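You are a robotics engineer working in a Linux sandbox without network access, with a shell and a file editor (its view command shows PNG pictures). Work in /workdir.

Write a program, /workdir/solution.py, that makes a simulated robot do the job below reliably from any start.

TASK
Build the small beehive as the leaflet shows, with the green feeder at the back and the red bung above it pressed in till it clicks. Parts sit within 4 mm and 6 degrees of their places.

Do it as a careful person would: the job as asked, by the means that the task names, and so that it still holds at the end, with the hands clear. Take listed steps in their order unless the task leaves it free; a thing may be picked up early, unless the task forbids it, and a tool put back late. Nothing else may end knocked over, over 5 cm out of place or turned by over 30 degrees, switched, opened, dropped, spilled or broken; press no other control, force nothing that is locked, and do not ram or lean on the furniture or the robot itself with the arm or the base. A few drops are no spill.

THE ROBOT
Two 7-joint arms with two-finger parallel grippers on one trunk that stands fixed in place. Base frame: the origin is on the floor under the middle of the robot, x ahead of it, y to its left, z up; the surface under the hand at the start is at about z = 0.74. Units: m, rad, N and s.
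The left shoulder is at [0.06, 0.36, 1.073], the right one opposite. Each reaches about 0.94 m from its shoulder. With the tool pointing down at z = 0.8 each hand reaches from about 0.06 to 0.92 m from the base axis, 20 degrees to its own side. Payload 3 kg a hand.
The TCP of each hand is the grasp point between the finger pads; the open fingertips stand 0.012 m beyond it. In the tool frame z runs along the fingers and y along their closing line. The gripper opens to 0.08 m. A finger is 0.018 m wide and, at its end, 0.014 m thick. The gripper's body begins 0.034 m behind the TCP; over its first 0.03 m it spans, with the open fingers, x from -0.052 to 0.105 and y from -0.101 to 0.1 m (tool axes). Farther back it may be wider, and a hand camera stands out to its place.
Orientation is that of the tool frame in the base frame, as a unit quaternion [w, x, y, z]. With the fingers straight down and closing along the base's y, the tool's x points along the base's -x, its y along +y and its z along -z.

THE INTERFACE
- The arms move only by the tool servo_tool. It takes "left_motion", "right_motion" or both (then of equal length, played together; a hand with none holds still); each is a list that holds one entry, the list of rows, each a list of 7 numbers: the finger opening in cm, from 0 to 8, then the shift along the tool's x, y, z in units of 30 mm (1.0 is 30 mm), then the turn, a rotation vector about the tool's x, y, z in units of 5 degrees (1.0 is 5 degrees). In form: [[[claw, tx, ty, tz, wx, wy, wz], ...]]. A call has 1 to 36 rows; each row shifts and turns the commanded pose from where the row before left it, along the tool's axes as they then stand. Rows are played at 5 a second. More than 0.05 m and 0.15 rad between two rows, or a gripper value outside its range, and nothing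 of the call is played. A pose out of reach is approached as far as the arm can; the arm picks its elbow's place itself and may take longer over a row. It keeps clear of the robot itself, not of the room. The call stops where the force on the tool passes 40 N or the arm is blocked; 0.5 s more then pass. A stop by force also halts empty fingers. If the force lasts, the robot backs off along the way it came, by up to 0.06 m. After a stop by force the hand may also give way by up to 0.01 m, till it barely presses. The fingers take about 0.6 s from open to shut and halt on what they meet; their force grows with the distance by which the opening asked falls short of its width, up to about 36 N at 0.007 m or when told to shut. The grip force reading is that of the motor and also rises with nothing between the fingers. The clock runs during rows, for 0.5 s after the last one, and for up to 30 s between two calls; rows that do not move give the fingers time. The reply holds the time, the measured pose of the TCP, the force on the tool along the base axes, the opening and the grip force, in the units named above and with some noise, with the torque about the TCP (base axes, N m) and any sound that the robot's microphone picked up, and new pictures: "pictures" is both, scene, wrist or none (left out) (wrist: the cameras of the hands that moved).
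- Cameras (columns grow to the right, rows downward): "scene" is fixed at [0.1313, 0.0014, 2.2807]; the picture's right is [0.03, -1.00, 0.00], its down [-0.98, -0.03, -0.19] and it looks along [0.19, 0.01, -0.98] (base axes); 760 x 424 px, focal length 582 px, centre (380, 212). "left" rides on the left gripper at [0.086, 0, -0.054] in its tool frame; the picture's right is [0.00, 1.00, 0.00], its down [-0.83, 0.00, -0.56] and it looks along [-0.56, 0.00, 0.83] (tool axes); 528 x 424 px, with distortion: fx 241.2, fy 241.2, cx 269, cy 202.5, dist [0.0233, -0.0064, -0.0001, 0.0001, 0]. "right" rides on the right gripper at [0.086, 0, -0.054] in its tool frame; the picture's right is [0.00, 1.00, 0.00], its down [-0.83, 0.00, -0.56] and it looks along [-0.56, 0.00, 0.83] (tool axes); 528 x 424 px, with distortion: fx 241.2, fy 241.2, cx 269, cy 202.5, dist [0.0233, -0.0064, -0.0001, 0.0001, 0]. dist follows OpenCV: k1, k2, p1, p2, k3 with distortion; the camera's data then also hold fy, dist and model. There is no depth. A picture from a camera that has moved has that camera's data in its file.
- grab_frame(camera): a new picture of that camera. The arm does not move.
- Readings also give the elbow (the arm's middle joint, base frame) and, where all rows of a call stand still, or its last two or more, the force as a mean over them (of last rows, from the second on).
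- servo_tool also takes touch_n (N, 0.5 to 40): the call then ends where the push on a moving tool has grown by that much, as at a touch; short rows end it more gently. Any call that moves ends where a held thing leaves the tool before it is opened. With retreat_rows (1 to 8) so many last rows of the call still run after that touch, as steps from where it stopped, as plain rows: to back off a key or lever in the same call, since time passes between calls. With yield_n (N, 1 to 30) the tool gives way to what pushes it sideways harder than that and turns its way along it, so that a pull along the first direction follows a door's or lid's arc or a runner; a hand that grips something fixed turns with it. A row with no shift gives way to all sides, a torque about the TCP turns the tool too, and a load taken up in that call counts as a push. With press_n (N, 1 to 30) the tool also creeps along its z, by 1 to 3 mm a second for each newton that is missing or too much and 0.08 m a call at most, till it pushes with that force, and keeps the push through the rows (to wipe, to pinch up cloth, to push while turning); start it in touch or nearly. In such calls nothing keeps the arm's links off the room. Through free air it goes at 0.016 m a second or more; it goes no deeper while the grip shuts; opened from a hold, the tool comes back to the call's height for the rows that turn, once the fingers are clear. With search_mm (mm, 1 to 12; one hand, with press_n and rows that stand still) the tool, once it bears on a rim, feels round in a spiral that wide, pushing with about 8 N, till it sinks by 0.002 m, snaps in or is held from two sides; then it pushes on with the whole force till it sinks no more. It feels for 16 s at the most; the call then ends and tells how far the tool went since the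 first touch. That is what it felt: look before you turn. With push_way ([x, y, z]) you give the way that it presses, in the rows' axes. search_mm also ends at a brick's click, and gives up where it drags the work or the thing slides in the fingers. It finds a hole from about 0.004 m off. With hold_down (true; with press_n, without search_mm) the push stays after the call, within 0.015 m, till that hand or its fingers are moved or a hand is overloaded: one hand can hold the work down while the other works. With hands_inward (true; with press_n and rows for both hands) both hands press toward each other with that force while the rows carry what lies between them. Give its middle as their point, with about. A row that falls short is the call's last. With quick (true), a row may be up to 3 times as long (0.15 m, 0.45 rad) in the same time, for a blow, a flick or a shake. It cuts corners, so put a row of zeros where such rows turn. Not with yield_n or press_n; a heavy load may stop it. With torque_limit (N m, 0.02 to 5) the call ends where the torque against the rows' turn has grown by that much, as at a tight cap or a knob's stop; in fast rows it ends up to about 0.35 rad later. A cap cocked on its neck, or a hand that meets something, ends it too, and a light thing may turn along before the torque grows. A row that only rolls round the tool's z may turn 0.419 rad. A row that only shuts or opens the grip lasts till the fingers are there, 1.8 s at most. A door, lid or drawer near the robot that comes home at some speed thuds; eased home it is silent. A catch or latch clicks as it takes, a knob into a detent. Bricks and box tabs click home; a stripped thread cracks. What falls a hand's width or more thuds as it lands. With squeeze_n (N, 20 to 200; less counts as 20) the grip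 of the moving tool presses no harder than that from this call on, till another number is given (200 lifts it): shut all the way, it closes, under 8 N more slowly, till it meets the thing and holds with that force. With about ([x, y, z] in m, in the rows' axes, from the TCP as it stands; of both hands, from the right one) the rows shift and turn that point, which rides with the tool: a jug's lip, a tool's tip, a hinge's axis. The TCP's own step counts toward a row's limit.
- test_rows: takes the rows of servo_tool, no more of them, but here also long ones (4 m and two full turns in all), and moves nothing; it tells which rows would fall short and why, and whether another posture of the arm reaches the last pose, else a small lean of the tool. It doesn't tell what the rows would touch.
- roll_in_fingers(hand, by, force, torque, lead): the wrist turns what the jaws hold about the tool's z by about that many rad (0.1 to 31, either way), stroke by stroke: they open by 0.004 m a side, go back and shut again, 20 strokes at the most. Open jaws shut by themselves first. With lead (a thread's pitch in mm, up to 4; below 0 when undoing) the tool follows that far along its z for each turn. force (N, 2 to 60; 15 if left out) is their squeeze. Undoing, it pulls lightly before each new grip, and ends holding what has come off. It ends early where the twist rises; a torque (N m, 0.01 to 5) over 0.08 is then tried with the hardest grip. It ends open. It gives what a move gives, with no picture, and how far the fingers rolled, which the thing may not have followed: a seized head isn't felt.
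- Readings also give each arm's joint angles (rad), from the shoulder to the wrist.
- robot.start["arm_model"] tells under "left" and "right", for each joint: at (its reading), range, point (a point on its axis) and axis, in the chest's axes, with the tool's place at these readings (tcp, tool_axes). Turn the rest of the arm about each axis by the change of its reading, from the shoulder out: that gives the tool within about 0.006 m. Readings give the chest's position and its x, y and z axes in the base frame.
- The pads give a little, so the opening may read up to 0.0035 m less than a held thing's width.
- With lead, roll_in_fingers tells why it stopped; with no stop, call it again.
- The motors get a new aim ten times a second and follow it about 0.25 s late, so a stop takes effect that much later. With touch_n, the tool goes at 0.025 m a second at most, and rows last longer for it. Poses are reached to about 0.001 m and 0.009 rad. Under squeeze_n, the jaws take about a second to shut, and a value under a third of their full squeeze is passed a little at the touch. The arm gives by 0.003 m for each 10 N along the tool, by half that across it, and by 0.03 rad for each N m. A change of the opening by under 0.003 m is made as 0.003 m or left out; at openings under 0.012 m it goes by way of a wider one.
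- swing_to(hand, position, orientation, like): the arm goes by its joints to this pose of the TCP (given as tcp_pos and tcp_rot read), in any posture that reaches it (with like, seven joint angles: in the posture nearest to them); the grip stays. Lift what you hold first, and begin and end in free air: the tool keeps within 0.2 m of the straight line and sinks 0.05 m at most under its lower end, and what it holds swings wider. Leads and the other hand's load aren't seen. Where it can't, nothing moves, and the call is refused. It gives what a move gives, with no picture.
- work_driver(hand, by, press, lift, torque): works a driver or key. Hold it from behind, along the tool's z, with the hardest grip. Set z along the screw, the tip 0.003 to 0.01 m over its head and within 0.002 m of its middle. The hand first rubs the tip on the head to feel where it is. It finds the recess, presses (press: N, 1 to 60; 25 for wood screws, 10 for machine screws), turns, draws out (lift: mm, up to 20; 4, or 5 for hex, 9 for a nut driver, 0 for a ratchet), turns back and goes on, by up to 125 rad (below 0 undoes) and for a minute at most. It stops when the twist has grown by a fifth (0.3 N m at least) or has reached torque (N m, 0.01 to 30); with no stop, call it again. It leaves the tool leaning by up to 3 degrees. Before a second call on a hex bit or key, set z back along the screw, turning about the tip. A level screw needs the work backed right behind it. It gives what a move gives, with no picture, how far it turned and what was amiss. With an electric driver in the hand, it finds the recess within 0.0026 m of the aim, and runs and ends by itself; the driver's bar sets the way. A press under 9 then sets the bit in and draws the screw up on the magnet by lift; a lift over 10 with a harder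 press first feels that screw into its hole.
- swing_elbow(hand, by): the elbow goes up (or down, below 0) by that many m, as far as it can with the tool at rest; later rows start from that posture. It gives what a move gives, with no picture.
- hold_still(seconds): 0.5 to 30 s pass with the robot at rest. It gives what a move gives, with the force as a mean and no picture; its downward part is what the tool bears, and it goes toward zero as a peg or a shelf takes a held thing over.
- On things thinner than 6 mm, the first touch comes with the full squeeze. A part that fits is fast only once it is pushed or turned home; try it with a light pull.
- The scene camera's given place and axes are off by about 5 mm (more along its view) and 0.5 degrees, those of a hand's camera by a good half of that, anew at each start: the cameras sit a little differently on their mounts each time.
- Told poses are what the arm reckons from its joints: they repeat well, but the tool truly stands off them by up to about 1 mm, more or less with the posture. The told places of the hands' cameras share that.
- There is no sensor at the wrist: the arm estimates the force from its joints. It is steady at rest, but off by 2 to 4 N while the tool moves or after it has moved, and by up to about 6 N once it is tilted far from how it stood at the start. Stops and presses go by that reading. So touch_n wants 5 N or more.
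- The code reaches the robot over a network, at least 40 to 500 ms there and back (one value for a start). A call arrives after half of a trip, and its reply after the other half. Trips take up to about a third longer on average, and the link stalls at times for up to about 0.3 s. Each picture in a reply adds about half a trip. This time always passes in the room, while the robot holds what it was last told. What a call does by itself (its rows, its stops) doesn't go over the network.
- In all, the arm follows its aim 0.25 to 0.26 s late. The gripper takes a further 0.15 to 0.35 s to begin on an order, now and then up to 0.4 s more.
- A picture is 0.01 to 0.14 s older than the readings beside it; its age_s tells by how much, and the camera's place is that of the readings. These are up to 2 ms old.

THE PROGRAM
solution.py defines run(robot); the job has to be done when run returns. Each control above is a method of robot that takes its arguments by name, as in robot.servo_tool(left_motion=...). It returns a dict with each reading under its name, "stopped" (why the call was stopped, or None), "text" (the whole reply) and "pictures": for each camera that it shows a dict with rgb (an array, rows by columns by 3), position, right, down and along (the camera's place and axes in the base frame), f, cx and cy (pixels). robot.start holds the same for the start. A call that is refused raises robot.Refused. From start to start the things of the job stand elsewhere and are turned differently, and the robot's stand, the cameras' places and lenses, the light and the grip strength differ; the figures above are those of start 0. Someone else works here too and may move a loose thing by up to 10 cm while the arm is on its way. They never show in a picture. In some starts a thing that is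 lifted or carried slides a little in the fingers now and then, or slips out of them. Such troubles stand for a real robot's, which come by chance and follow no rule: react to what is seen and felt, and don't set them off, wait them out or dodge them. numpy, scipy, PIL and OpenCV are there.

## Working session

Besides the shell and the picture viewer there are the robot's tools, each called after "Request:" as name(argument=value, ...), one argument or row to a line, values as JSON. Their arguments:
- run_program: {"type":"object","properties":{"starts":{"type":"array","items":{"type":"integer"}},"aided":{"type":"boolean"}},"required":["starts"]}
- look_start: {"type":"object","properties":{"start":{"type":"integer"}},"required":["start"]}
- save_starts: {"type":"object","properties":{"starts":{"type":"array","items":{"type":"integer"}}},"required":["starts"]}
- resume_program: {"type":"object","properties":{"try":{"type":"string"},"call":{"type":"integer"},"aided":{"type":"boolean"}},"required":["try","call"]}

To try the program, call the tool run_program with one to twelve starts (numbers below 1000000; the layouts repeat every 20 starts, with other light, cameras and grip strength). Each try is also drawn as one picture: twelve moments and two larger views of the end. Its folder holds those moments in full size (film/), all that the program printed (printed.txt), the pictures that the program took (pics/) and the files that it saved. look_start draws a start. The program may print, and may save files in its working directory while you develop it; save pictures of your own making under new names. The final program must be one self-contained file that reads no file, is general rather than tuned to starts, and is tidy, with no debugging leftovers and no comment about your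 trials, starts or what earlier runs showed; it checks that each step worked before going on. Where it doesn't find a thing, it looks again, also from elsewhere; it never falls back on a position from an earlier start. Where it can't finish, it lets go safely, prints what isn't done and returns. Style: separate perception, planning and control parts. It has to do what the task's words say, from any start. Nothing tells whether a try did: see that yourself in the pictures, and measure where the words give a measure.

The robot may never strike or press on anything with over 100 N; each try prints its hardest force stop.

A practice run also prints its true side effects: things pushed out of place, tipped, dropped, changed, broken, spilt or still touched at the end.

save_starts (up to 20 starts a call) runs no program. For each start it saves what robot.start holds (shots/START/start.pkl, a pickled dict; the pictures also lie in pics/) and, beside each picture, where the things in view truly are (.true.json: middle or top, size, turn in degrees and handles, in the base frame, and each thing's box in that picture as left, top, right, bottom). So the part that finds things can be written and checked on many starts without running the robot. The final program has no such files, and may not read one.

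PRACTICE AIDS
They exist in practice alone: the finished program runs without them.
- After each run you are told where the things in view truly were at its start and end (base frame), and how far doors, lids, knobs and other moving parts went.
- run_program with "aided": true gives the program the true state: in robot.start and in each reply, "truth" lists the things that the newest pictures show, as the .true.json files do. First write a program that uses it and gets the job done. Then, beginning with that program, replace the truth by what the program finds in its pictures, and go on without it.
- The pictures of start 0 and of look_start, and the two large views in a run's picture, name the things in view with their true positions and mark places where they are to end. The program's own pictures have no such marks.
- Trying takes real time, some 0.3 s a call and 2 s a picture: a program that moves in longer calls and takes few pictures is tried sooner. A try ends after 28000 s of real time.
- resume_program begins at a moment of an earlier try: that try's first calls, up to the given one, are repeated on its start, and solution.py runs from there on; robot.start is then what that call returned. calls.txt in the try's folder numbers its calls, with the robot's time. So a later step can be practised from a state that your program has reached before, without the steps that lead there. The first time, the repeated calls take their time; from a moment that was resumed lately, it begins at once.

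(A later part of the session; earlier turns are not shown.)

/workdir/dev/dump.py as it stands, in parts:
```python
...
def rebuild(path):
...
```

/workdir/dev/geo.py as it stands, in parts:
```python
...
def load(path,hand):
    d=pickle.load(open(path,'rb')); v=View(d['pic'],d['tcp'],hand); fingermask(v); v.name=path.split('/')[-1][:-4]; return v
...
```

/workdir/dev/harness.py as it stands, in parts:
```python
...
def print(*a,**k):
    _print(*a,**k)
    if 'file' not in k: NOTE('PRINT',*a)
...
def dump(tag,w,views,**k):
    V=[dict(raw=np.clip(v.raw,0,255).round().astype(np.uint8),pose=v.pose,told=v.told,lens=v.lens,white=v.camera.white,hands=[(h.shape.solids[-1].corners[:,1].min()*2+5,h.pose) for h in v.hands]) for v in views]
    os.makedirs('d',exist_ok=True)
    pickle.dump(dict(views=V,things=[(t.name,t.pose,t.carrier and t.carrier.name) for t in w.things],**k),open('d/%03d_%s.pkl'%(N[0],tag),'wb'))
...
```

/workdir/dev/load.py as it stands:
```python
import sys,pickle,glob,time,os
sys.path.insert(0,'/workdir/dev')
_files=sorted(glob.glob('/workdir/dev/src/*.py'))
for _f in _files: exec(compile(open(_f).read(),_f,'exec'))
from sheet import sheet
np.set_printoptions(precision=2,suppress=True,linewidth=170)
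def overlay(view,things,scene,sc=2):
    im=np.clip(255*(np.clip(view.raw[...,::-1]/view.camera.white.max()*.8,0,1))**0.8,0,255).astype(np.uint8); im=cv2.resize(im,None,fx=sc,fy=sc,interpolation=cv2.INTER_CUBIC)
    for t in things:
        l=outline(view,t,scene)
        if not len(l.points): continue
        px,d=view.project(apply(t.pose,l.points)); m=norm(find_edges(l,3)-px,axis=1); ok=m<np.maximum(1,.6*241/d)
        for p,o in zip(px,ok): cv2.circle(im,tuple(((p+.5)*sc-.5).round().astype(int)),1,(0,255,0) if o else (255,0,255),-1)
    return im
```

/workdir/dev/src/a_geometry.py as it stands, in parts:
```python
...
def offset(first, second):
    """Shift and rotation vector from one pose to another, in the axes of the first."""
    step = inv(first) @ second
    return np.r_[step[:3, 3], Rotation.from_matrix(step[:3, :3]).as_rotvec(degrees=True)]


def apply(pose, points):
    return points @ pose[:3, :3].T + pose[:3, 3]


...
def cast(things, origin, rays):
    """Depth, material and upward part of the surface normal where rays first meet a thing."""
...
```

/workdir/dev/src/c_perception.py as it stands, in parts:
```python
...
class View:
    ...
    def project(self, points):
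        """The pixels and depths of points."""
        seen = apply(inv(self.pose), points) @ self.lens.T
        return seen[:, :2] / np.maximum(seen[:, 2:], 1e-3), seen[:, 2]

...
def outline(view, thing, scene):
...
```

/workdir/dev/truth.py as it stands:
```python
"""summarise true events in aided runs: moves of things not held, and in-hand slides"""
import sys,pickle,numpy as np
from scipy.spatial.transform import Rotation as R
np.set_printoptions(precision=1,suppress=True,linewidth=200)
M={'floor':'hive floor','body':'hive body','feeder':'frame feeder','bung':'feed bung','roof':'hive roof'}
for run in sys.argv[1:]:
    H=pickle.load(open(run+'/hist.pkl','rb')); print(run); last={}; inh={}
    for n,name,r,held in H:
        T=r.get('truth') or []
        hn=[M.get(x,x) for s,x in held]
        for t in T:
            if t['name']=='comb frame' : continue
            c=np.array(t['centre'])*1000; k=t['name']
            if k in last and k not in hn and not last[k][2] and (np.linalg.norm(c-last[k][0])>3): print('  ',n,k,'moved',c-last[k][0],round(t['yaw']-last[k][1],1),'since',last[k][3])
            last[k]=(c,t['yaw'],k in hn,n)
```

Request:
run_program(
  starts=[0,1,2,5,6,7],
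  aided=true,
)

```text
start 0: the program ran to its end; ended at 856 s after 375 calls; force stops 0; side effects: none; picture: runs/014_start0/film.png
truly, at the start (base frame, m): hive floor middle [0.643, 0.139, 0.767], turned 83.0 degrees; entrance block middle [0.482, 0.519, 0.748], turned -113.0 degrees; hive body middle [0.636, 0.357, 0.796], turned -86.0 degrees; comb frame middle [0.404, 0.339, 0.793], turned 5.0 degrees; comb frame middle [0.407, 0.305, 0.793], turned 5.0 degrees; comb frame middle [0.413, 0.237, 0.793], turned 5.0 degrees; comb frame middle [0.416, 0.204, 0.793], turned 5.0 degrees; frame feeder middle [0.41, 0.271, 0.793], turned 5.0 degrees; crown board middle [0.329, 0.014, 0.751], turned -178.0 degrees; queen cage middle [0.329, -0.127, 0.767], turned 173.0 degrees; hive roof middle [0.555, -0.089, 0.782], turned -74.0 degrees; feed bung middle [0.335, -0.319, 0.75], turned -135.0 degrees; frame stand middle [0.41, 0.271, 0.789], turned 5.0 degrees; cage block middle [0.42, -0.275, 0.755], turned -90.0 degrees
truly, at the end (base frame, m): hive floor middle [0.643, 0.138, 0.767], turned 83.0 degrees; hive body middle [0.626, 0.14, 0.84], turned -97.0 degrees; comb frame middle [0.626, 0.141, 0.844], turned -97.0 degrees; frame feeder middle [0.558, 0.149, 0.844], turned -97.0 degrees; crown board middle [0.626, 0.141, 0.9], turned 83.0 degrees; queen cage middle [0.329, -0.127, 0.767], turned 173.0 degrees; hive roof middle [0.555, -0.089, 0.782], turned -74.0 degrees; feed bung middle [0.335, -0.319, 0.75], turned -135.0 degrees; frame stand middle [0.41, 0.271, 0.789], turned 5.0 degrees
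Trouble: the left arm could not reach its goal.
Stopped: the left arm could not reach its goal. Not done: bung, queen cage, roof.

start 1: the program ran to its end; ended at 209 s after 106 calls; force stops 0; side effects: none; picture: runs/014_start1/film.png
truly, at the start (base frame, m): hive floor middle [0.703, 0.128, 0.767], turned 90.0 degrees; entrance block middle [0.563, 0.558, 0.748], turned 143.0 degrees; hive body middle [0.717, 0.342, 0.796], turned -81.0 degrees; comb frame middle [0.436, 0.415, 0.793], turned -10.0 degrees; comb frame middle [0.43, 0.382, 0.793], turned -10.0 degrees; comb frame middle [0.419, 0.315, 0.793], turned -10.0 degrees; comb frame middle [0.413, 0.281, 0.793], turned -10.0 degrees; frame feeder middle [0.424, 0.348, 0.793], turned -10.0 degrees; crown board middle [0.418, -0.109, 0.751], turned -10.0 degrees; queen cage middle [0.546, -0.382, 0.767], turned 124.0 degrees; hive roof middle [0.644, -0.09, 0.782], turned 81.0 degrees; feed bung middle [0.387, -0.307, 0.75], turned 168.0 degrees; frame stand middle [0.424, 0.348, 0.789], turned -10.0 degrees; leaflet middle [0.905, -0.231, 0.873], turned -93.0 degrees; cage block middle [0.47, -0.275, 0.755], turned -90.0 degrees
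truly, at the end (base frame, m): hive floor middle [0.703, 0.128, 0.767], turned 90.0 degrees; entrance block middle [0.78, 0.128, 0.776], turned 90.0 degrees; hive body middle [0.686, 0.128, 0.84], turned -90.0 degrees; comb frame middle [0.436, 0.415, 0.793], turned -10.0 degrees; comb frame middle [0.43, 0.382, 0.793], turned -10.0 degrees; comb frame middle [0.419, 0.315, 0.793], turned -10.0 degrees; comb frame middle [0.413, 0.281, 0.793], turned -10.0 degrees; frame feeder middle [0.424, 0.348, 0.793], turned -10.0 degrees; crown board middle [0.418, -0.109, 0.751], turned -10.0 degrees; queen cage middle [0.546, -0.382, 0.767], turned 124.0 degrees; hive roof middle [0.644, -0.09, 0.782], turned 81.0 degrees; feed bung middle [0.387, -0.307, 0.75], turned 168.0 degrees; frame stand middle [0.424, 0.348, 0.789], turned -10.0 degrees
Trouble: the feeder slipped out of the fingers.
Stopped: the feeder slipped out of the fingers. Not done: feeder, comb frame, comb frame, comb frame, comb frame, crown board, bung, queen cage, roof.

start 2: the program ran to its end; ended at 147 s after 68 calls; force stops 0; side effects: mh gate is still touched; picture: runs/014_start2/film.png
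truly, at the start (base frame, m): hive floor middle [0.602, 0.15, 0.767], turned -92.0 degrees; entrance block middle [0.661, 0.477, 0.748], turned -97.0 degrees; hive body middle [0.881, 0.271, 0.796], turned -101.0 degrees; comb frame middle [0.496, 0.416, 0.793], turned 0.0 degrees; comb frame middle [0.496, 0.382, 0.793], turned 0.0 degrees; comb frame middle [0.496, 0.314, 0.793], turned 0.0 degrees; comb frame middle [0.496, 0.28, 0.793], turned 0.0 degrees; frame feeder middle [0.496, 0.348, 0.793], turned 0.0 degrees; crown board middle [0.451, -0.054, 0.751], turned -3.0 degrees; queen cage middle [0.686, -0.292, 0.767], turned 160.0 degrees; hive roof middle [0.673, -0.07, 0.782], turned -1.0 degrees; feed bung middle [0.441, -0.196, 0.75], turned 116.0 degrees; frame stand middle [0.496, 0.348, 0.789], turned 0.0 degrees; cage block middle [0.52, -0.225, 0.755], turned -90.0 degrees
truly, at the end (base frame, m): hive floor middle [0.602, 0.15, 0.767], turned -92.0 degrees; entrance block middle [0.35, 0.579, 1.076], turned 0.0 degrees; hive body middle [0.881, 0.271, 0.796], turned -101.0 degrees; comb frame middle [0.496, 0.416, 0.793], turned 0.0 degrees; comb frame middle [0.496, 0.382, 0.793], turned 0.0 degrees; comb frame middle [0.496, 0.314, 0.793], turned 0.0 degrees; comb frame middle [0.496, 0.28, 0.793], turned 0.0 degrees; frame feeder middle [0.496, 0.348, 0.793], turned 0.0 degrees; crown board middle [0.451, -0.054, 0.751], turned -3.0 degrees; queen cage middle [0.686, -0.292, 0.767], turned 160.0 degrees; hive roof middle [0.673, -0.07, 0.782], turned -1.0 degrees; feed bung middle [0.441, -0.196, 0.75], turned 116.0 degrees; frame stand middle [0.496, 0.348, 0.789], turned 0.0 degrees
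Trouble: the entrance block cannot be seated as it is held.
Stopped: the entrance block cannot be seated as it is held. Not done: entrance block, body, feeder, comb frame, comb frame, comb frame, comb frame, crown board, bung, queen cage, roof.

start 5: the program ran to its end; ended at 531 s after 228 calls; force stops 0; side effects: none; picture: runs/014_start5/film.png
truly, at the start (base frame, m): hive floor middle [0.6, 0.148, 0.767], turned -82.0 degrees; entrance block middle [0.55, 0.617, 0.748], turned 102.0 degrees; hive body middle [0.775, 0.364, 0.796], turned 106.0 degrees; comb frame middle [0.478, 0.423, 0.793], turned -6.0 degrees; comb frame middle [0.475, 0.389, 0.793], turned -6.0 degrees; comb frame middle [0.468, 0.321, 0.793], turned -6.0 degrees; comb frame middle [0.464, 0.287, 0.793], turned -6.0 degrees; frame feeder middle [0.471, 0.355, 0.793], turned -6.0 degrees; crown board middle [0.507, -0.066, 0.751], turned 5.0 degrees; queen cage middle [0.563, -0.306, 0.767], turned 146.0 degrees; hive roof middle [0.695, -0.099, 0.782], turned 2.0 degrees; feed bung middle [0.397, -0.216, 0.75], turned -94.0 degrees; frame stand middle [0.471, 0.355, 0.789], turned -6.0 degrees; cage block middle [0.52, -0.225, 0.755], turned -90.0 degrees
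truly, at the end (base frame, m): hive floor middle [0.6, 0.148, 0.767], turned -82.0 degrees; hive body middle [0.616, 0.151, 0.84], turned 98.0 degrees; crown board middle [0.506, -0.066, 0.751], turned 5.0 degrees; queen cage middle [0.563, -0.306, 0.767], turned 146.0 degrees; hive roof middle [0.695, -0.099, 0.782], turned 2.0 degrees; feed bung middle [0.397, -0.216, 0.75], turned -94.0 degrees; frame stand middle [0.471, 0.356, 0.789], turned -6.0 degrees
Trouble: the crown board slipped out of the fingers.
Stopped: the crown board slipped out of the fingers. Not done: crown board, bung, queen cage, roof.

start 6: the program ran to its end; ended at 672 s after 325 calls; force stops 0; side effects: none; picture: runs/014_start6/film.png
truly, at the start (base frame, m): hive floor middle [0.539, 0.033, 0.767], turned -92.0 degrees; entrance block middle [0.659, 0.435, 0.748], turned 154.0 degrees; hive body middle [0.804, 0.201, 0.796], turned 24.0 degrees; comb frame middle [0.511, 0.378, 0.793], turned -2.0 degrees; comb frame middle [0.51, 0.344, 0.793], turned -2.0 degrees; comb frame middle [0.508, 0.276, 0.793], turned -2.0 degrees; comb frame middle [0.507, 0.242, 0.793], turned -2.0 degrees; frame feeder middle [0.509, 0.31, 0.793], turned -2.0 degrees; crown board middle [0.477, -0.185, 0.751], turned -3.0 degrees; queen cage middle [0.375, -0.313, 0.767], turned -65.0 degrees; hive roof middle [0.695, -0.243, 0.782], turned -176.0 degrees; feed bung middle [0.449, -0.361, 0.75], turned 67.0 degrees; frame stand middle [0.509, 0.31, 0.789], turned -2.0 degrees; cage block middle [0.52, -0.325, 0.755], turned -90.0 degrees; leaflet middle [0.957, -0.231, 0.873], turned -89.0 degrees
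truly, at the end (base frame, m): hive floor middle [0.539, 0.033, 0.767], turned -92.0 degrees; entrance block middle [0.462, 0.037, 0.776], turned 88.0 degrees; hive body middle [0.557, 0.032, 0.84], turned -92.0 degrees; comb frame middle [0.592, 0.03, 0.844], turned -92.0 degrees; comb frame middle [0.558, 0.032, 0.844], turned -92.0 degrees; comb frame middle [0.524, 0.032, 0.844], turned -92.0 degrees; comb frame middle [0.49, 0.034, 0.844], turned -92.0 degrees; frame feeder middle [0.625, 0.029, 0.844], turned -92.0 degrees; crown board middle [0.522, -0.162, 0.751], turned 0.0 degrees; queen cage middle [0.375, -0.313, 0.767], turned -65.0 degrees; hive roof middle [0.695, -0.243, 0.782], turned -176.0 degrees; feed bung middle [0.449, -0.361, 0.75], turned 67.0 degrees; frame stand middle [0.509, 0.31, 0.789], turned -2.0 degrees; cage block middle [0.52, -0.325, 0.755], turned -90.0 degrees
Trouble: the fingers closed to 0 mm at the crown board.
Stopped: the fingers closed to 0 mm at the crown board. Not done: crown board, bung, queen cage, roof.

start 7: the program ran to its end; ended at 1099 s after 407 calls; force stops 0; side effects: mh frame1 is still touched; picture: runs/014_start7/film.png
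truly, at the start (base frame, m): hive floor middle [0.537, -0.002, 0.767], turned -87.0 degrees; entrance block middle [0.439, 0.398, 0.748], turned -96.0 degrees; hive body middle [0.795, 0.126, 0.796], turned 158.0 degrees; comb frame middle [0.408, 0.269, 0.793], turned -2.0 degrees; comb frame middle [0.407, 0.235, 0.793], turned -2.0 degrees; comb frame middle [0.405, 0.167, 0.793], turned -2.0 degrees; comb frame middle [0.404, 0.133, 0.793], turned -2.0 degrees; frame feeder middle [0.406, 0.201, 0.793], turned -2.0 degrees; crown board middle [0.411, -0.233, 0.751], turned 2.0 degrees; queen cage middle [0.519, -0.445, 0.767], turned -27.0 degrees; hive roof middle [0.611, -0.279, 0.782], turned -4.0 degrees; feed bung middle [0.446, -0.447, 0.75], turned 163.0 degrees; cage block middle [0.47, -0.375, 0.755], turned -90.0 degrees; frame stand middle [0.406, 0.201, 0.789], turned -2.0 degrees; leaflet middle [0.871, -0.348, 0.873], turned -80.0 degrees
truly, at the end (base frame, m): hive floor middle [0.538, -0.002, 0.767], turned -87.0 degrees; entrance block middle [0.461, -0.005, 0.776], turned -87.0 degrees; hive body middle [0.555, -0.002, 0.84], turned 93.0 degrees; comb frame middle [0.354, 0.58, 1.037], turned 0.0 degrees; comb frame middle [0.521, -0.004, 0.844], turned -87.0 degrees; comb frame middle [0.555, -0.003, 0.844], turned -87.0 degrees; comb frame middle [0.589, -0.001, 0.844], turned -87.0 degrees; frame feeder middle [0.623, 0.001, 0.844], turned -87.0 degrees; crown board middle [0.411, -0.233, 0.751], turned 2.0 degrees; queen cage middle [0.519, -0.445, 0.767], turned -27.0 degrees; hive roof middle [0.611, -0.279, 0.782], turned -4.0 degrees; feed bung middle [0.446, -0.447, 0.75], turned 163.0 degrees; cage block middle [0.47, -0.375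, 0.755], turned -90.0 degrees
Trouble: the comb frame would not go into its seat.
Stopped: the comb frame would not go into its seat. Not done: comb frame, crown board, bung, queen cage, roof.
```

```bash
cd /workdir; python dev/truth.py runs/014_*; tail -n 32 runs/014_start0/log.txt | cut -c1-190; for s in 1 2; do echo == $s; tail -n 8 runs/014_start$s/log.txt| cut -c1-190; done; for s in 5 6; do echo == $s; tail -n 5 runs/014_start$s/log.txt| cut -c1-190; done;  echo == 7; tail -n 22 runs/014_start7/log.txt| cut -c1-190
```

```text
runs/014_start0
runs/014_start1
runs/014_start2
runs/014_start5
runs/014_start6
   319 crown board moved [45. 23.  0.] 3.0 since 318
runs/014_start7
297  675 seat comb frame [-3.3  1.3 18.8  0.7  1.9  0.1] 0.53 21.14 16
301  686 held comb frame [55.4 74.1] inhand [ 3.5 -0.   3.5  0.2 -3.4 -0.9] obs [ 0.   0.5  0.1  0.  -0.2 -0.2] 6.8s
303  697   stop left stopped in row 8 (left hand): TOUCH; the commanded pose now lies on the row's line, as far along as th [0.6927, 0.1242, 0.9614] [0.8, 2.3, 0.8] []
305  697 held comb frame [51.  74.2] inhand [-4.3  0.2 -3.7  0.2  0.8  0.7] obs [-0.4  0.1  0.5 -0.1 -0.1 -0.2] 6.8s
305  697 seat comb frame [ 3.2  0.  74.  -0.1  0.6 -0.7] 4.32 75.01 15
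309  707 held comb frame [51.7 73.8] inhand [ 4.2 -0.1  3.3  0.  -0.4 -0.8] obs [-0.1 -0.   0.5 -0.  -0.2 -0.2] 6.4s
311  718   stop left stopped in row 8 (left hand): TOUCH; the commanded pose now lies on the row's line, as far along as th [0.6936, 0.1245, 0.9611] [1.0, 1.6, -0.4] []
313  718 held comb frame [51.9 74.7] inhand [ 0.9  0.1 -2.4  0.   1.9  0.4] obs [-0.5  0.   0.2 -0.  -0.1 -0.2] 6.7s
313  718 seat comb frame [-5.1  0.9 73.3 -0.1  2.1 -0.3] 1.98 75.8 15
317  728 held comb frame [54.8 75.8] inhand [ 0.4  0.2  1.4 -0.1  0.3 -0.4] obs [-0.2  0.1  0.5 -0.  -0.2 -0.2] 6.7s
319  739   stop left stopped in row 8 (left hand): TOUCH; the commanded pose now lies on the row's line, as far along as th [0.6919, 0.122, 0.9604] [0.2, 0.8, 0.4] []
321  739 held comb frame [53.6 73.3] inhand [-4.9  0.2 -2.4  0.5  0.5  0.6] obs [-0.6 -0.1  0.2 -0.1 -0.1 -0.1] 6.5s
321  739 seat comb frame [ 5.  -0.8 73.4 -0.5  0.3 -0.6] 5.56 73.9 14
325  749 held comb frame [51.2 75. ] inhand [-0.9 -0.4  0.2  0.5 -1.7 -0. ] obs [-0.7  0.2  0.4 -0.  -0.1 -0.1] 6.4s
327  762   stop left stopped in row 18 (left hand): TOUCH; the commanded pose now lies on the row's line, as far along as t [0.6933, 0.1276, 0.9049] [1.3, 1.7, 2.2] []
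329  762 held comb frame [72.1 70.5] inhand [ 1.   0.1  0.2 -0.3  1.2  0.4] obs [-0.3  0.7  0.2  0.1 -0.1 -0.2] 0.8s
329  762 seat comb frame [-1.5  0.5 17.5  0.1  0.9 -0.5] 0.29 18.66 15
335  770 home comb frame [-0.5  1.   0.4  0.4  0.3  0.1] 0.39 0.78 0.8
335  770 plan crown board ('left', 0.4, array([ 0. ,  0. , 19.5]), 0) 0.0s
339  781 locate crown board True 0.71 [328.9  12.6 751.1] -178.1 0.4s
352  808 held crown board [61.6 67.3] inhand [ 0.8  0.3 -0.4  0.5  0.2  0.1] obs [-0.2  1.6  1.5 -0.2 -0.1 -0.1] 5.1s
354  817   stop left stopped in row 4 (left hand): TOUCH; the commanded pose now lies on the row's line, as far along as th [0.6263, 0.1417, 0.9147] [0.8, 0.6, 0.1] []
356  817 held crown board [72.3 73.5] inhand [ 0.  -0.2  0.1  1.   0.   0. ] obs [-0.7  0.4  0.  -0.1 -0.2 -0. ] 0.6s
356  817 seat crown board [ 3.5  0.4  7.1  0.1 -1.8 -0.1] 2.84 9.22 0
360  820 held crown board [61.7 67.5] inhand [ 0.2  0.  -0.3 -0.2  0.1 -0.1] obs [-0.6  0.4 -0.2 -0.1 -0.1 -0.1] 5.5s
364  829 held crown board [67.9 79. ] inhand [-0.4  0.  -0.2 -0.1 -0.3 -0.2] obs [-0.5  0.8  0.1 -0.1 -0.1 -0. ] 4.9s
364  829 seat crown board [ 0.1  0.5  0.4 -0.1 -0.1 -0.2] 0.55 0.62 0
371  842 home crown board [ 0.8 -0.2 -0.2  0.4  0.5 -0.1] 1.09 0.9 0.8
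371  842 plan bung ('left', 3.5, array([ 0. ,  0. , 20.5]), 0) 0.3s
373  850 PRINT Trouble: the left arm could not reach its goal.
373  850 PRINT Stopped: the left arm could not reach its goal. Not done: bung, queen cage, roof.
375  856 END real 1036
== 1
 86  173 seat body [-0.2 -0.1 -0.   0.1  0.1  0.1] 0.22 0.2 0
 94  182 home body [-0.5 -0.6 -0.2  0.1  0.3 -0. ] 0.68 0.25 0.78
 94  182 plan feeder ('left', 3.7, array([ 0.,  0., 85.]), 0) 0.1s
 96  185 locate feeder True 0.66 [425.1 348.6 793.1] 170.3 1.8s
103  200   stop left stopped in row 6 (left hand): the held thing left the tool; the commanded pose is now the measured one [0.4253, 0.3485, 0.8576] [0.5, -0.9, -2.3] []
103  200 PRINT Trouble: the feeder slipped out of the fingers.
103  200 PRINT Stopped: the feeder slipped out of the fingers. Not done: feeder, comb frame, comb frame, comb frame, comb frame, crown board, bung, queen cage, roof.
106  209 END real 205
== 2
 54  121 seat entrance block [-1.  -0.4  7.3  0.   6.1  0. ] 0.75 14.64 0
 58  124 held entrance block [67.  71.7] inhand [ 3.8  0.1 -0.4 -0.1 -0.8  0. ] obs [ 0.2  1.5 -0.3 -0.2 -0.  -0.1] 1.6s
 60  130   stop left stopped in row 7 (left hand): TOUCH; the commanded pose now lies on the row's line, as far along as th [0.526, 0.1512, 0.7921] [0.8, 2.1, 0.2] []
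 62  130 held entrance block [72.8 71.1] inhand [-2.6 -0.1 -1.4 -0.  -5.3 -0. ] obs [ 0.2  1.4 -0.4 -0.2 -0.  -0.1] 0.2s
 62  130 seat entrance block [-2.9  0.  10.5  0.   5.7  0. ] 1.28 17.76 0
 63  132 PRINT Trouble: the entrance block cannot be seated as it is held.
 63  132 PRINT Stopped: the entrance block cannot be seated as it is held. Not done: entrance block, body, feeder, comb frame, comb frame, comb frame, comb frame, crown board, bung, queen ca
 68  147 END real 137
== 5
218  504 locate crown board True 0.84 [505.9 -66.1 751.6] 5.5 0.5s
225  521   stop left stopped in row 7 (left hand): the held thing left the tool; the commanded pose is now the measured one [0.5053, -0.0662, 0.7852] [-0.1, 1.2, 0.2] []
225  521 PRINT Trouble: the crown board slipped out of the fingers.
225  521 PRINT Stopped: the crown board slipped out of the fingers. Not done: crown board, bung, queen cage, roof.
228  531 END real 479
== 6
313  640 plan crown board ('right', 0.4, array([ 0. ,  0. , 19.5]), 0) 0.0s
316  647 locate crown board True 0.9 [ 476.9 -184.4  751.4] -3.3 0.5s
322  660 PRINT Trouble: the fingers closed to 0 mm at the crown board.
322  660 PRINT Stopped: the fingers closed to 0 mm at the crown board. Not done: crown board, bung, queen cage, roof.
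325  672 END real 665
== 7
361  964 held comb frame [71.  71.8] inhand [ 0.9 -0.  -0.4 -0.1  2.1 -0.3] obs [ 0.1  0.1 -1.3  0.   0.1  0.1] 6.2s
361  964 seat comb frame [ 1.9 -1.1 19.4 -0.3 -1.6  0.1] 0.8 21.59 16
365  977 held comb frame [46.3 76.3] inhand [-0.6  0.   0.3  0.3 -1.9  0. ] obs [-0.1 -0.2 -0.7 -0.   0.1  0.1] 6.1s
367  991   stop left stopped in row 18 (left hand): TOUCH; the commanded pose now lies on the row's line, as far along as t [0.4869, -0.0063, 0.9059] [1.3, 2.5, -1.0] []
369  991 held comb frame [75.8 70.6] inhand [ 0.2  0.  -0.5 -0.1  1.1 -0. ] obs [-0.1 -0.  -1.3  0.   0.1  0. ] 0.7s
369  991 seat comb frame [ 2.5  0.4 19.1  0.3 -1.4 -0. ] 0.43 21.11 16
373  998 held comb frame [52.  76.8] inhand [-0.7 -0.   1.1 -0.  -2.6  0.2] obs [-0.3 -0.2 -0.9 -0.   0.1  0.1] 6.4s
377 1012 held comb frame [75.3 70.2] inhand [ 1.3 -0.  -1.1 -0.1  3.2 -0.3] obs [-0.2 -0.1 -1.2  0.   0.1  0. ] 0.8s
377 1012 seat comb frame [ 7.4 -1.6 17.5 -0.3 -3.5  0.5] 2.47 21.73 16
381 1020 held comb frame [50.5 76.3] inhand [ 2.   0.4  2.7 -0.4 -3.7  0.1] obs [ 0.4 -0.  -0.8  0.   0.   0. ] 6.4s
385 1034 held comb frame [82.1 70. ] inhand [-2.5 -0.1 -2.3 -0.1  2.5 -0.1] obs [-0.  -0.  -1.1  0.   0.   0. ] 1.3s
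385 1034 seat comb frame [ 0.8  0.5 20.6 -0.3 -2.1  0. ] 2.66 23.41 16
389 1042 held comb frame [47.4 77.3] inhand [-0.5 -0.2  0.2  0.5 -0.8 -0.2] obs [ 0.  -0.4 -0.9 -0.   0.1  0.1] 6.6s
391 1057   stop left stopped in row 18 (left hand): TOUCH; the commanded pose now lies on the row's line, as far along as t [0.488, -0.0085, 0.9051] [-0.3, 0.5, -0.8] []
393 1057 held comb frame [73.  71.8] inhand [ 0.8  0.1 -0.6 -0.2  1.   0.1] obs [-0.1  0.1 -1.2  0.   0.   0. ] 0.7s
393 1057 seat comb frame [ 0.2 -1.5 18.5 -0.2 -0.9 -0.1] 1.72 19.97 15
397 1064 held comb frame [50.7 77.7] inhand [ 1.9  0.4  2.9  0.  -2.9  0.1] obs [ 0.2 -0.3 -1.  -0.   0.   0.1] 6.6s
401 1078 held comb frame [73.4 72.2] inhand [-4.3 -0.3 -3.2  0.1  2.1 -0.1] obs [-0.4 -0.  -1.1  0.   0.1 -0. ] 1.3s
401 1078 seat comb frame [-0.6  0.4 20.7  0.1 -1.8  0.3] 3.39 23.14 16
402 1084 PRINT Trouble: the comb frame would not go into its seat.
402 1084 PRINT Stopped: the comb frame would not go into its seat. Not done: comb frame, crown board, bung, queen cage, roof.
407 1099 END real 1276
```

```bash
cd /workdir; python - <<'EOF'
import pickle
H=pickle.load(open('runs/014_start7/hist.pkl','rb'))
for n,name,r,held in H:
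    if n in (400,401): print(n,name,held,[t for t in r.get('truth',[]) if 'comb' in t['name']][:5])
EOF
for s in 0 7 6; do echo == $s; grep -E "seat|stop" runs/014_start$s/log.txt | sed 's/stopped in row//; s/; the commanded pose now lies on the row.s line, as far along as t[a-z]*//; s/(left hand): //' | cut -c1-120 | head -42; done
```

```text
400 grab_frame [('left', 'comb frame')] [{'name': 'comb frame', 'centre': [0.486, -0.009, 0.865], 'size': [0.129, 0.015, 0.086], 'yaw': -87.0, 'tilt': 1, 'foot_top_z': [0.821, 0.909]}, {'name': 'comb frame', 'centre': [0.521, -0.004, 0.844], 'size': [0.129, 0.015, 0.086], 'yaw': -87.0, 'tilt': 0, 'foot_top_z': [0.801, 0.887]}, {'name': 'comb frame', 'centre': [0.555, -0.003, 0.844], 'size': [0.129, 0.015, 0.086], 'yaw': -87.0, 'tilt': 0, 'foot_top_z': [0.801, 0.887]}, {'name': 'comb frame', 'centre': [0.589, -0.001, 0.844], 'size': [0.129, 0.015, 0.086], 'yaw': -87.0, 'tilt': 0, 'foot_top_z': [0.801, 0.887]}]
401 grab_frame [('left', 'comb frame')] [{'name': 'comb frame', 'centre': [0.486, -0.009, 0.865], 'size': [0.129, 0.015, 0.086], 'yaw': -87.0, 'tilt': 1, 'foot_top_z': [0.821, 0.909]}, {'name': 'comb frame', 'centre': [0.521, -0.004, 0.844], 'size': [0.129, 0.015, 0.086], 'yaw': -87.0, 'tilt': 0, 'foot_top_z': [0.801, 0.887]}, {'name': 'comb frame', 'centre': [0.555, -0.003, 0.844], 'size': [0.129, 0.015, 0.086], 'yaw': -87.0, 'tilt': 0, 'foot_top_z': [0.801, 0.887]}, {'name': 'comb frame', 'centre': [0.589, -0.001, 0.844], 'size': [0.129, 0.015, 0.086], 'yaw': -87.0, 'tilt': 0, 'foot_top_z': [0.801, 0.887]}]
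== 0
 53  126 seat entrance block [-0.   0.5  0.5 -0.1 -0.3 -0.1] 0.57 0.84 0
 79  169 seat body [ 0.5 -0.5  0.5  0.1  0.  -0.1] 0.77 0.58 0
106  224 seat feeder [-2.6  0.7 16.6  0.1  1.   0.1] 1.2 18.1 17
138  293   stop left  20 TOUCH [0.5923, 0.1406, 0.9039] [0.1, 1.1, 0.4] []
140  293 seat comb frame [-0.6  0.2 17.3  0.4 -0.5 -0.2] 1.36 17.44 0
148  316 seat comb frame [-0.  -0.8  1.3 -0.3 -0.8  0.4] 1.25 1.83 0
178  389   stop left  19 TOUCH [0.6259, 0.1345, 0.9043] [2.1, 1.2, 1.6] []
180  389 seat comb frame [ 3.5 -0.3 18.2 -0.1 -0.6 -0.1] 2.55 18.84 0
188  413 seat comb frame [-7.2  0.2  1.2  0.1  0.6 -0.1] 6.24 1.97 0
212  465   stop left  19 TOUCH [0.6607, 0.1318, 0.9053] [1.1, 0.2, 0.9] []
214  465 seat comb frame [-0.5  0.4 18.1 -0.3  0.4 -0.2] 0.74 18.63 0
229  512   stop left  8 TOUCH [0.6601, 0.1324, 0.9589] [1.4, 0.3, 0.1] []
231  512 seat comb frame [ 0.2  0.5 72.1  0.4 -0.8  0.2] 1.0 72.97 12
237  535   stop left  19 TOUCH [0.6597, 0.1326, 0.9042] [1.6, 0.4, 0.4] []
239  535 seat comb frame [-0.8 -0.1 16.8  0.2 -0.4 -0.4] 1.45 17.14 0
245  554   stop left  19 TOUCH [0.6597, 0.1309, 0.9052] [0.4, 0.0, 2.1] []
247  554 seat comb frame [ 3.1  0.2 18.5  0.2 -0.3 -0.5] 2.76 18.76 0
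253  578   stop left  20 TOUCH [0.6606, 0.1327, 0.9025] [2.4, 2.9, 0.7] []
255  578 seat comb frame [ 1.1  0.4 15.9  0.1 -1.1 -0.3] 0.65 17.09 0
261  598   stop left  21 TOUCH [0.6611, 0.133, 0.8964] [1.1, 0.9, 0.6] []
263  598 seat comb frame [ 0.4  1.2 10.8  0.2  0.1  0.2] 1.03 11.07 0
271  622 seat comb frame [-3.1 -0.6 -0.  -0.2  0.7 -0.2] 2.01 0.9 0
297  675 seat comb frame [-3.3  1.3 18.8  0.7  1.9  0.1] 0.53 21.14 16
303  697   stop left  8 TOUCH [0.6927, 0.1242, 0.9614] [0.8, 2.3, 0.8] []
305  697 seat comb frame [ 3.2  0.  74.  -0.1  0.6 -0.7] 4.32 75.01 15
311  718   stop left  8 TOUCH [0.6936, 0.1245, 0.9611] [1.0, 1.6, -0.4] []
313  718 seat comb frame [-5.1  0.9 73.3 -0.1  2.1 -0.3] 1.98 75.8 15
319  739   stop left  8 TOUCH [0.6919, 0.122, 0.9604] [0.2, 0.8, 0.4] []
321  739 seat comb frame [ 5.  -0.8 73.4 -0.5  0.3 -0.6] 5.56 73.9 14
327  762   stop left  18 TOUCH [0.6933, 0.1276, 0.9049] [1.3, 1.7, 2.2] []
329  762 seat comb frame [-1.5  0.5 17.5  0.1  0.9 -0.5] 0.29 18.66 15
354  817   stop left  4 TOUCH [0.6263, 0.1417, 0.9147] [0.8, 0.6, 0.1] []
356  817 seat crown board [ 3.5  0.4  7.1  0.1 -1.8 -0.1] 2.84 9.22 0
364  829 seat crown board [ 0.1  0.5  0.4 -0.1 -0.1 -0.2] 0.55 0.62 0
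== 7
 53  146 seat entrance block [-0.2  0.6  1.8 -0.1  1.5 -0.5] 0.67 3.63 0
 77  198   stop left  5 TOUCH [0.5513, 0.064, 0.8786] [0.7, 0.8, -3.4] []
 79  198 seat body [ 0.8 -1.2  0.3 -0.  -0.1  0.3] 1.3 0.72 0
106  264 seat feeder [ 4.1  0.9 17.   0.1 -0.7  0.2] 3.15 18.01 17
129  325   stop left  20 TOUCH [0.5894, -0.0006, 0.9055] [1.6, 0.6, -1.2] []
131  325 seat comb frame [ 0.4 -0.3 17.5 -0.2 -0.1 -0.2] 0.16 18.01 0
137  350   stop left  19 TOUCH [0.5891, -0.0008, 0.9058] [1.9, 0.9, -1.2] []
139  350 seat comb frame [-0.3  0.3 18.2 -0.1  0.1 -0.3] 0.47 18.52 0
145  374   stop left  19 TOUCH [0.5894, -0.0017, 0.9064] [0.4, 1.5, 0.2] []
147  374 seat comb frame [-0.1  0.1 18.5  0.1 -0.6 -0.1] 1.06 19.57 0
155  400 seat comb frame [ 2.5 -0.1 -0.3 -0.  -0.4 -0.1] 1.95 0.5 0
179  463   stop left  19 TOUCH [0.5555, -0.0017, 0.9061] [0.8, -0.2, -2.0] []
181  463 seat comb frame [ 1.7  0.1 18.9 -0.1 -0.5 -0.1] 0.97 19.79 0
187  489   stop left  19 TOUCH [0.5555, -0.0019, 0.9061] [2.0, -0.2, -1.3] []
189  489 seat comb frame [ 1.9  0.3 18.8  0.2 -0.6 -0.1] 0.95 19.79 0
195  510   stop left  20 TOUCH [0.5553, -0.0018, 0.9048] [0.6, 1.1, -1.1] []
197  510 seat comb frame [ 2.3 -0.2 17.2 -0.2 -0.5  0. ] 1.55 18.2 0
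203  531   stop left  19 TOUCH [0.5548, -0.0057, 0.9077] [0.8, 0.6, -0.9] []
205  531 seat comb frame [ 2.2  0.4 19.6 -0.2 -2.9 -0.7] 2.26 23.1 0
211  554   stop left  20 TOUCH [0.5568, -0.0016, 0.9039] [0.9, 2.9, -1.3] []
213  554 seat comb frame [ 1.3 -2.1 15.9 -0.4  0.1 -0. ] 2.1 16.22 0
219  574   stop left  19 TOUCH [0.5548, -0.0038, 0.906] [1.8, -0.9, -0.2] []
221  574 seat comb frame [ 0.6  0.9 18.1  0.  -0.7 -0.1] 1.05 19.27 0
227  598   stop left  7 TOUCH [0.5562, -0.0083, 0.9629] [0.8, 0.4, -0.7] []
229  598 seat comb frame [-4.2  0.6 74.5  0.7 -0.4 -0.4] 5.15 75.51 0
237  623 seat comb frame [ 1.9  0.1 -0.1 -0.1 -0.9  0.1] 0.6 1.23 0
261  684   stop left  20 TOUCH [0.5212, -0.0037, 0.9022] [0.3, 0.1, -2.7] []
263  684 seat comb frame [-0.8 -0.5 16.  -0.1  1.2 -0.3] 1.01 16.88 0
269  707   stop left  19 TOUCH [0.5211, -0.0055, 0.9043] [0.9, 1.0, -0.7] []
271  707 seat comb frame [-1.9 -0.5 18.9 -0.3 -0.2 -0.4] 2.27 19.57 0
277  732   stop left  18 TOUCH [0.5218, -0.0043, 0.9045] [0.0, 1.1, -1.2] []
279  732 seat comb frame [ 2.9 -1.  18.1  0.1 -1.2 -0.1] 1.5 19.88 1
285  754   stop left  19 TOUCH [0.5211, -0.0041, 0.9037] [1.1, 1.1, -0.7] []
287  754 seat comb frame [ 2.1 -0.7 17.4 -0.2 -0.5 -0.1] 1.3 18.41 0
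293  780   stop left  19 TOUCH [0.5213, -0.0045, 0.9039] [0.3, 0.3, 0.4] []
295  780 seat comb frame [ 1.9 -0.7 17.8 -0.1 -0.7 -0.3] 1.0 18.99 0
301  806   stop left  20 TOUCH [0.5201, -0.0055, 0.9038] [0.4, 0.4, -1.0] []
303  806 seat comb frame [-2.8  1.2 18.   0.1  0.3 -0.5] 2.54 18.07 0
309  829   stop left  20 TOUCH [0.5206, -0.0049, 0.9036] [1.4, 0.3, -2.7] []
311  829 seat comb frame [ 1.5 -0.1 17.3 -0.3 -0.7  0.1] 0.44 18.54 0
317  855   stop left  22 TOUCH [0.5203, -0.0028, 0.8853] [0.7, 0.1, 0.1] []
319  855 seat comb frame [ 3.6  0.2  0.2 -0.1 -0.6 -0.2] 2.78 1.29 0
== 6
 50  128   stop left  5 TOUCH [0.4622, 0.021, 0.7976] [-0.5, 1.3, -0.1] []
 52  128 seat entrance block [-0.6 -0.1 14.7  0.2  0.4 -0.2] 0.55 15.06 0
 58  139   stop left  5 TOUCH [0.4624, 0.0223, 0.7966] [0.3, 1.8, 0.9] []
 60  139 seat entrance block [ 0.6 -0.5 13.1 -0.2  0.5  0.1] 0.8 13.72 0
 66  149   stop left  5 TOUCH [0.4616, 0.0204, 0.7976] [-1.3, 0.4, 1.2] []
 68  149 seat entrance block [-1.7  0.1 14.9 -0.1  0.6 -0.3] 1.56 15.8 0
 74  159   stop left  5 TOUCH [0.4616, 0.0225, 0.797] [-1.2, 2.8, -0.5] []
 76  159 seat entrance block [ 0.8  0.5 13.8  0.1 -0.4  0.3] 0.82 14.21 0
 82  168   stop left  6 TOUCH [0.4632, 0.0217, 0.7977] [-0.5, 1.9, 1.3] []
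 84  168 seat entrance block [-0.6 -1.1 15.  -0.1 -0.4  0.1] 1.27 15.33 0
 90  178   stop left  6 TOUCH [0.4615, 0.0224, 0.7967] [-0.5, 1.3, 0.6] []
 92  178 seat entrance block [ 0.6  0.5 13.7 -0.1 -0.3 -0.1] 0.76 13.9 0
 98  188   stop left  6 TOUCH [0.4626, 0.02, 0.7972] [-0.4, 1.5, 0.5] []
100  188 seat entrance block [-2.9 -0.8 14.1  0.4  1.4  0.3] 2.66 16.11 0
108  199 seat entrance block [ 0.6  0.4  0.5  0.  -0.1  0.1] 0.75 0.69 0
137  250 seat body [-0.  -0.6  0.1 -0.1 -0.  -0.2] 0.4 0.28 0
164  310 seat feeder [-2.5 -0.  16.8 -0.3  1.2  0.2] 0.8 18.13 17
187  366   stop left  21 TOUCH [0.5908, 0.0317, 0.8956] [0.0, 1.6, -0.6] []
189  366 seat comb frame [ 1.8  0.8 10.1  0.4 -1.  -0.2] 0.28 11.32 0
195  384   stop left  20 TOUCH [0.5904, 0.0318, 0.8985] [-0.8, 1.6, -1.2] []
197  384 seat comb frame [ 2.5  0.1  9.9  0.1 -1.4 -0.3] 0.39 11.53 1
205  404 seat comb frame [ 0.3 -0.4 -0.  -0.3 -0.7 -0.1] 0.72 0.78 0
231  459 seat comb frame [ 1.6 -0.8  1.1 -0.1 -1.3 -0.3] 0.65 2.55 0
255  514   stop left  21 TOUCH [0.5237, 0.0331, 0.8966] [0.4, 1.4, -1.1] []
257  514 seat comb frame [ 0.8  0.5 10.  -0.1 -0.1  0.2] 0.99 10.08 0
263  535   stop left  19 TOUCH [0.5228, 0.0304, 0.9048] [-0.7, 2.5, 1.8] []
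265  535 seat comb frame [ 0.5  0.7 18.   0.3 -0.1 -0.1] 0.47 18.12 0
271  556   stop left  19 TOUCH [0.5237, 0.0299, 0.905] [0.3, 2.0, -0.4] []
273  556 seat comb frame [ 0.6  1.1 17.9  0.   0.2 -0.1] 1.39 18.11 0
281  576 seat comb frame [-2.2  0.2 -0.  -0.1 -0.   0.2] 2.25 -0.03 0
307  632 seat comb frame [-0.4  0.4 16.9  0.3  0.3 -0.3] 0.03 17.25 16
```

```bash
cd /workdir; python dev/dump.py 2 runs/014_start0/d/{309,313}_held.pkl runs/014_start2/d/062_held.pkl
```

```text
(no output)
```

View /workdir/v/a.png

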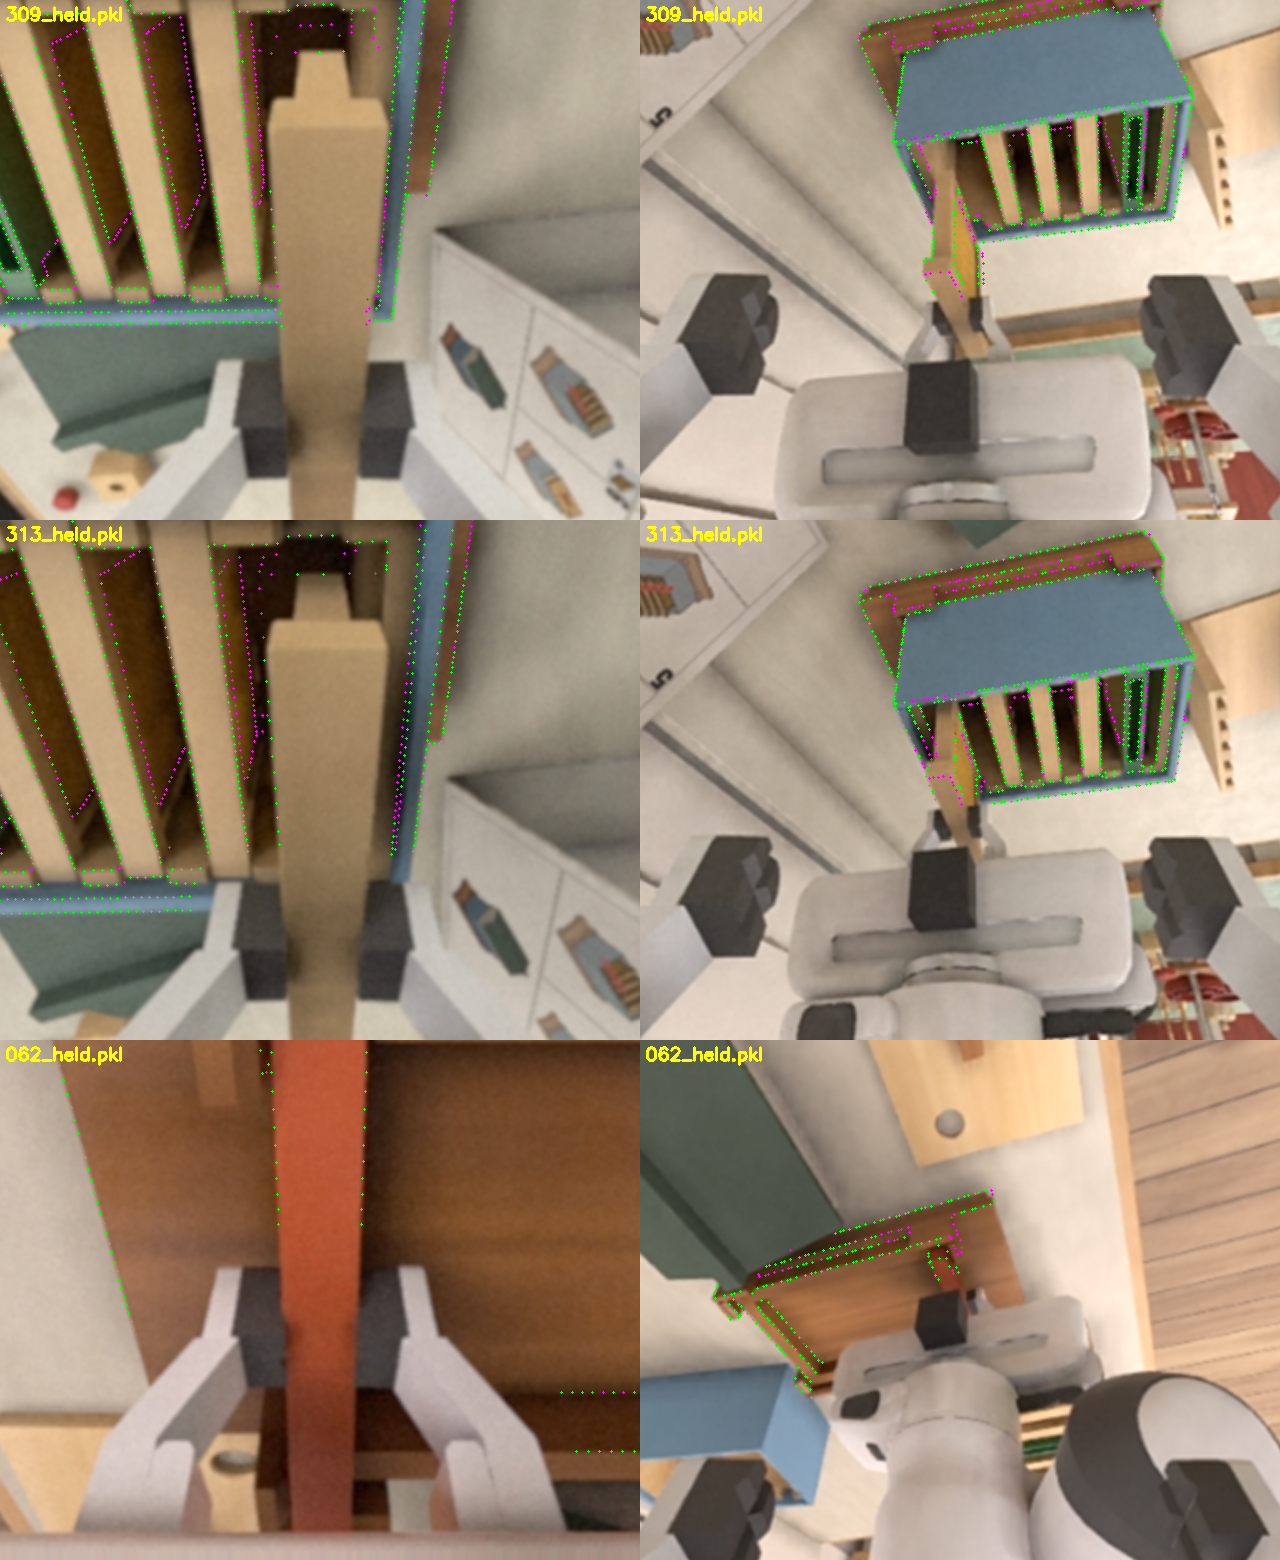

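```bash
cd /workdir; cat > /tmp/t.py <<'EOF'
import sys; sys.argv=['x']; __name__='x'
exec(open('/workdir/dev/dump.py').read())
for f in ['309','313','301']:
    w,V,t,d=rebuild('runs/014_start0/d/%s_held.pkl'%f)
    print(offset(np.eye(4),inv(d['tool'])@t.pose), (inv(d['tool'])@t.pose)[:3,:3].round(2).tolist())
    v=V[0]; l=outline(v,t,w.things); print(len(l.points), len(outline(V[1],t,w.things).points))
    pts,ways=t.shape.edge_points; px,dep=v.project(apply(t.pose,pts)); inn=np.all((px>9)&(px<np.subtract(v.size,10)),axis=1)&(dep>20)
    D,M,U=v.cast(w.things,px[inn]); vis=D>dep[inn]-.7; print(inn.sum(),vis.sum(),{m:int((M==m).sum()) for m in set(M)})
EOF
python /tmp/t.py
```

```text
[  4.05  -0.43  89.85   1.94 178.4    0.87] [[-1.0, 0.02, 0.03], [0.02, 1.0, 0.01], [-0.03, 0.01, -1.0]]
23 69
824 70 {'table': 1, 'blue': 1, 'robot': 111, 'pine': 711}
[   7.82   -0.28   87.22   -1.39 -179.72   -0.86] [[-1.0, 0.02, -0.0], [0.02, 1.0, 0.01], [0.0, 0.01, -1.0]]
26 58
824 70 {'brown': 2, 'robot': 112, 'pine': 710}
[  3.43  -0.18  90.32   1.77 177.99   0.46] [[-1.0, 0.02, 0.03], [0.02, 1.0, 0.0], [-0.03, 0.01, -1.0]]
24 69
824 68 {'table': 2, 'robot': 115, 'slate': 1, 'pine': 702, 'blue': 1, 'brown': 3}
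```

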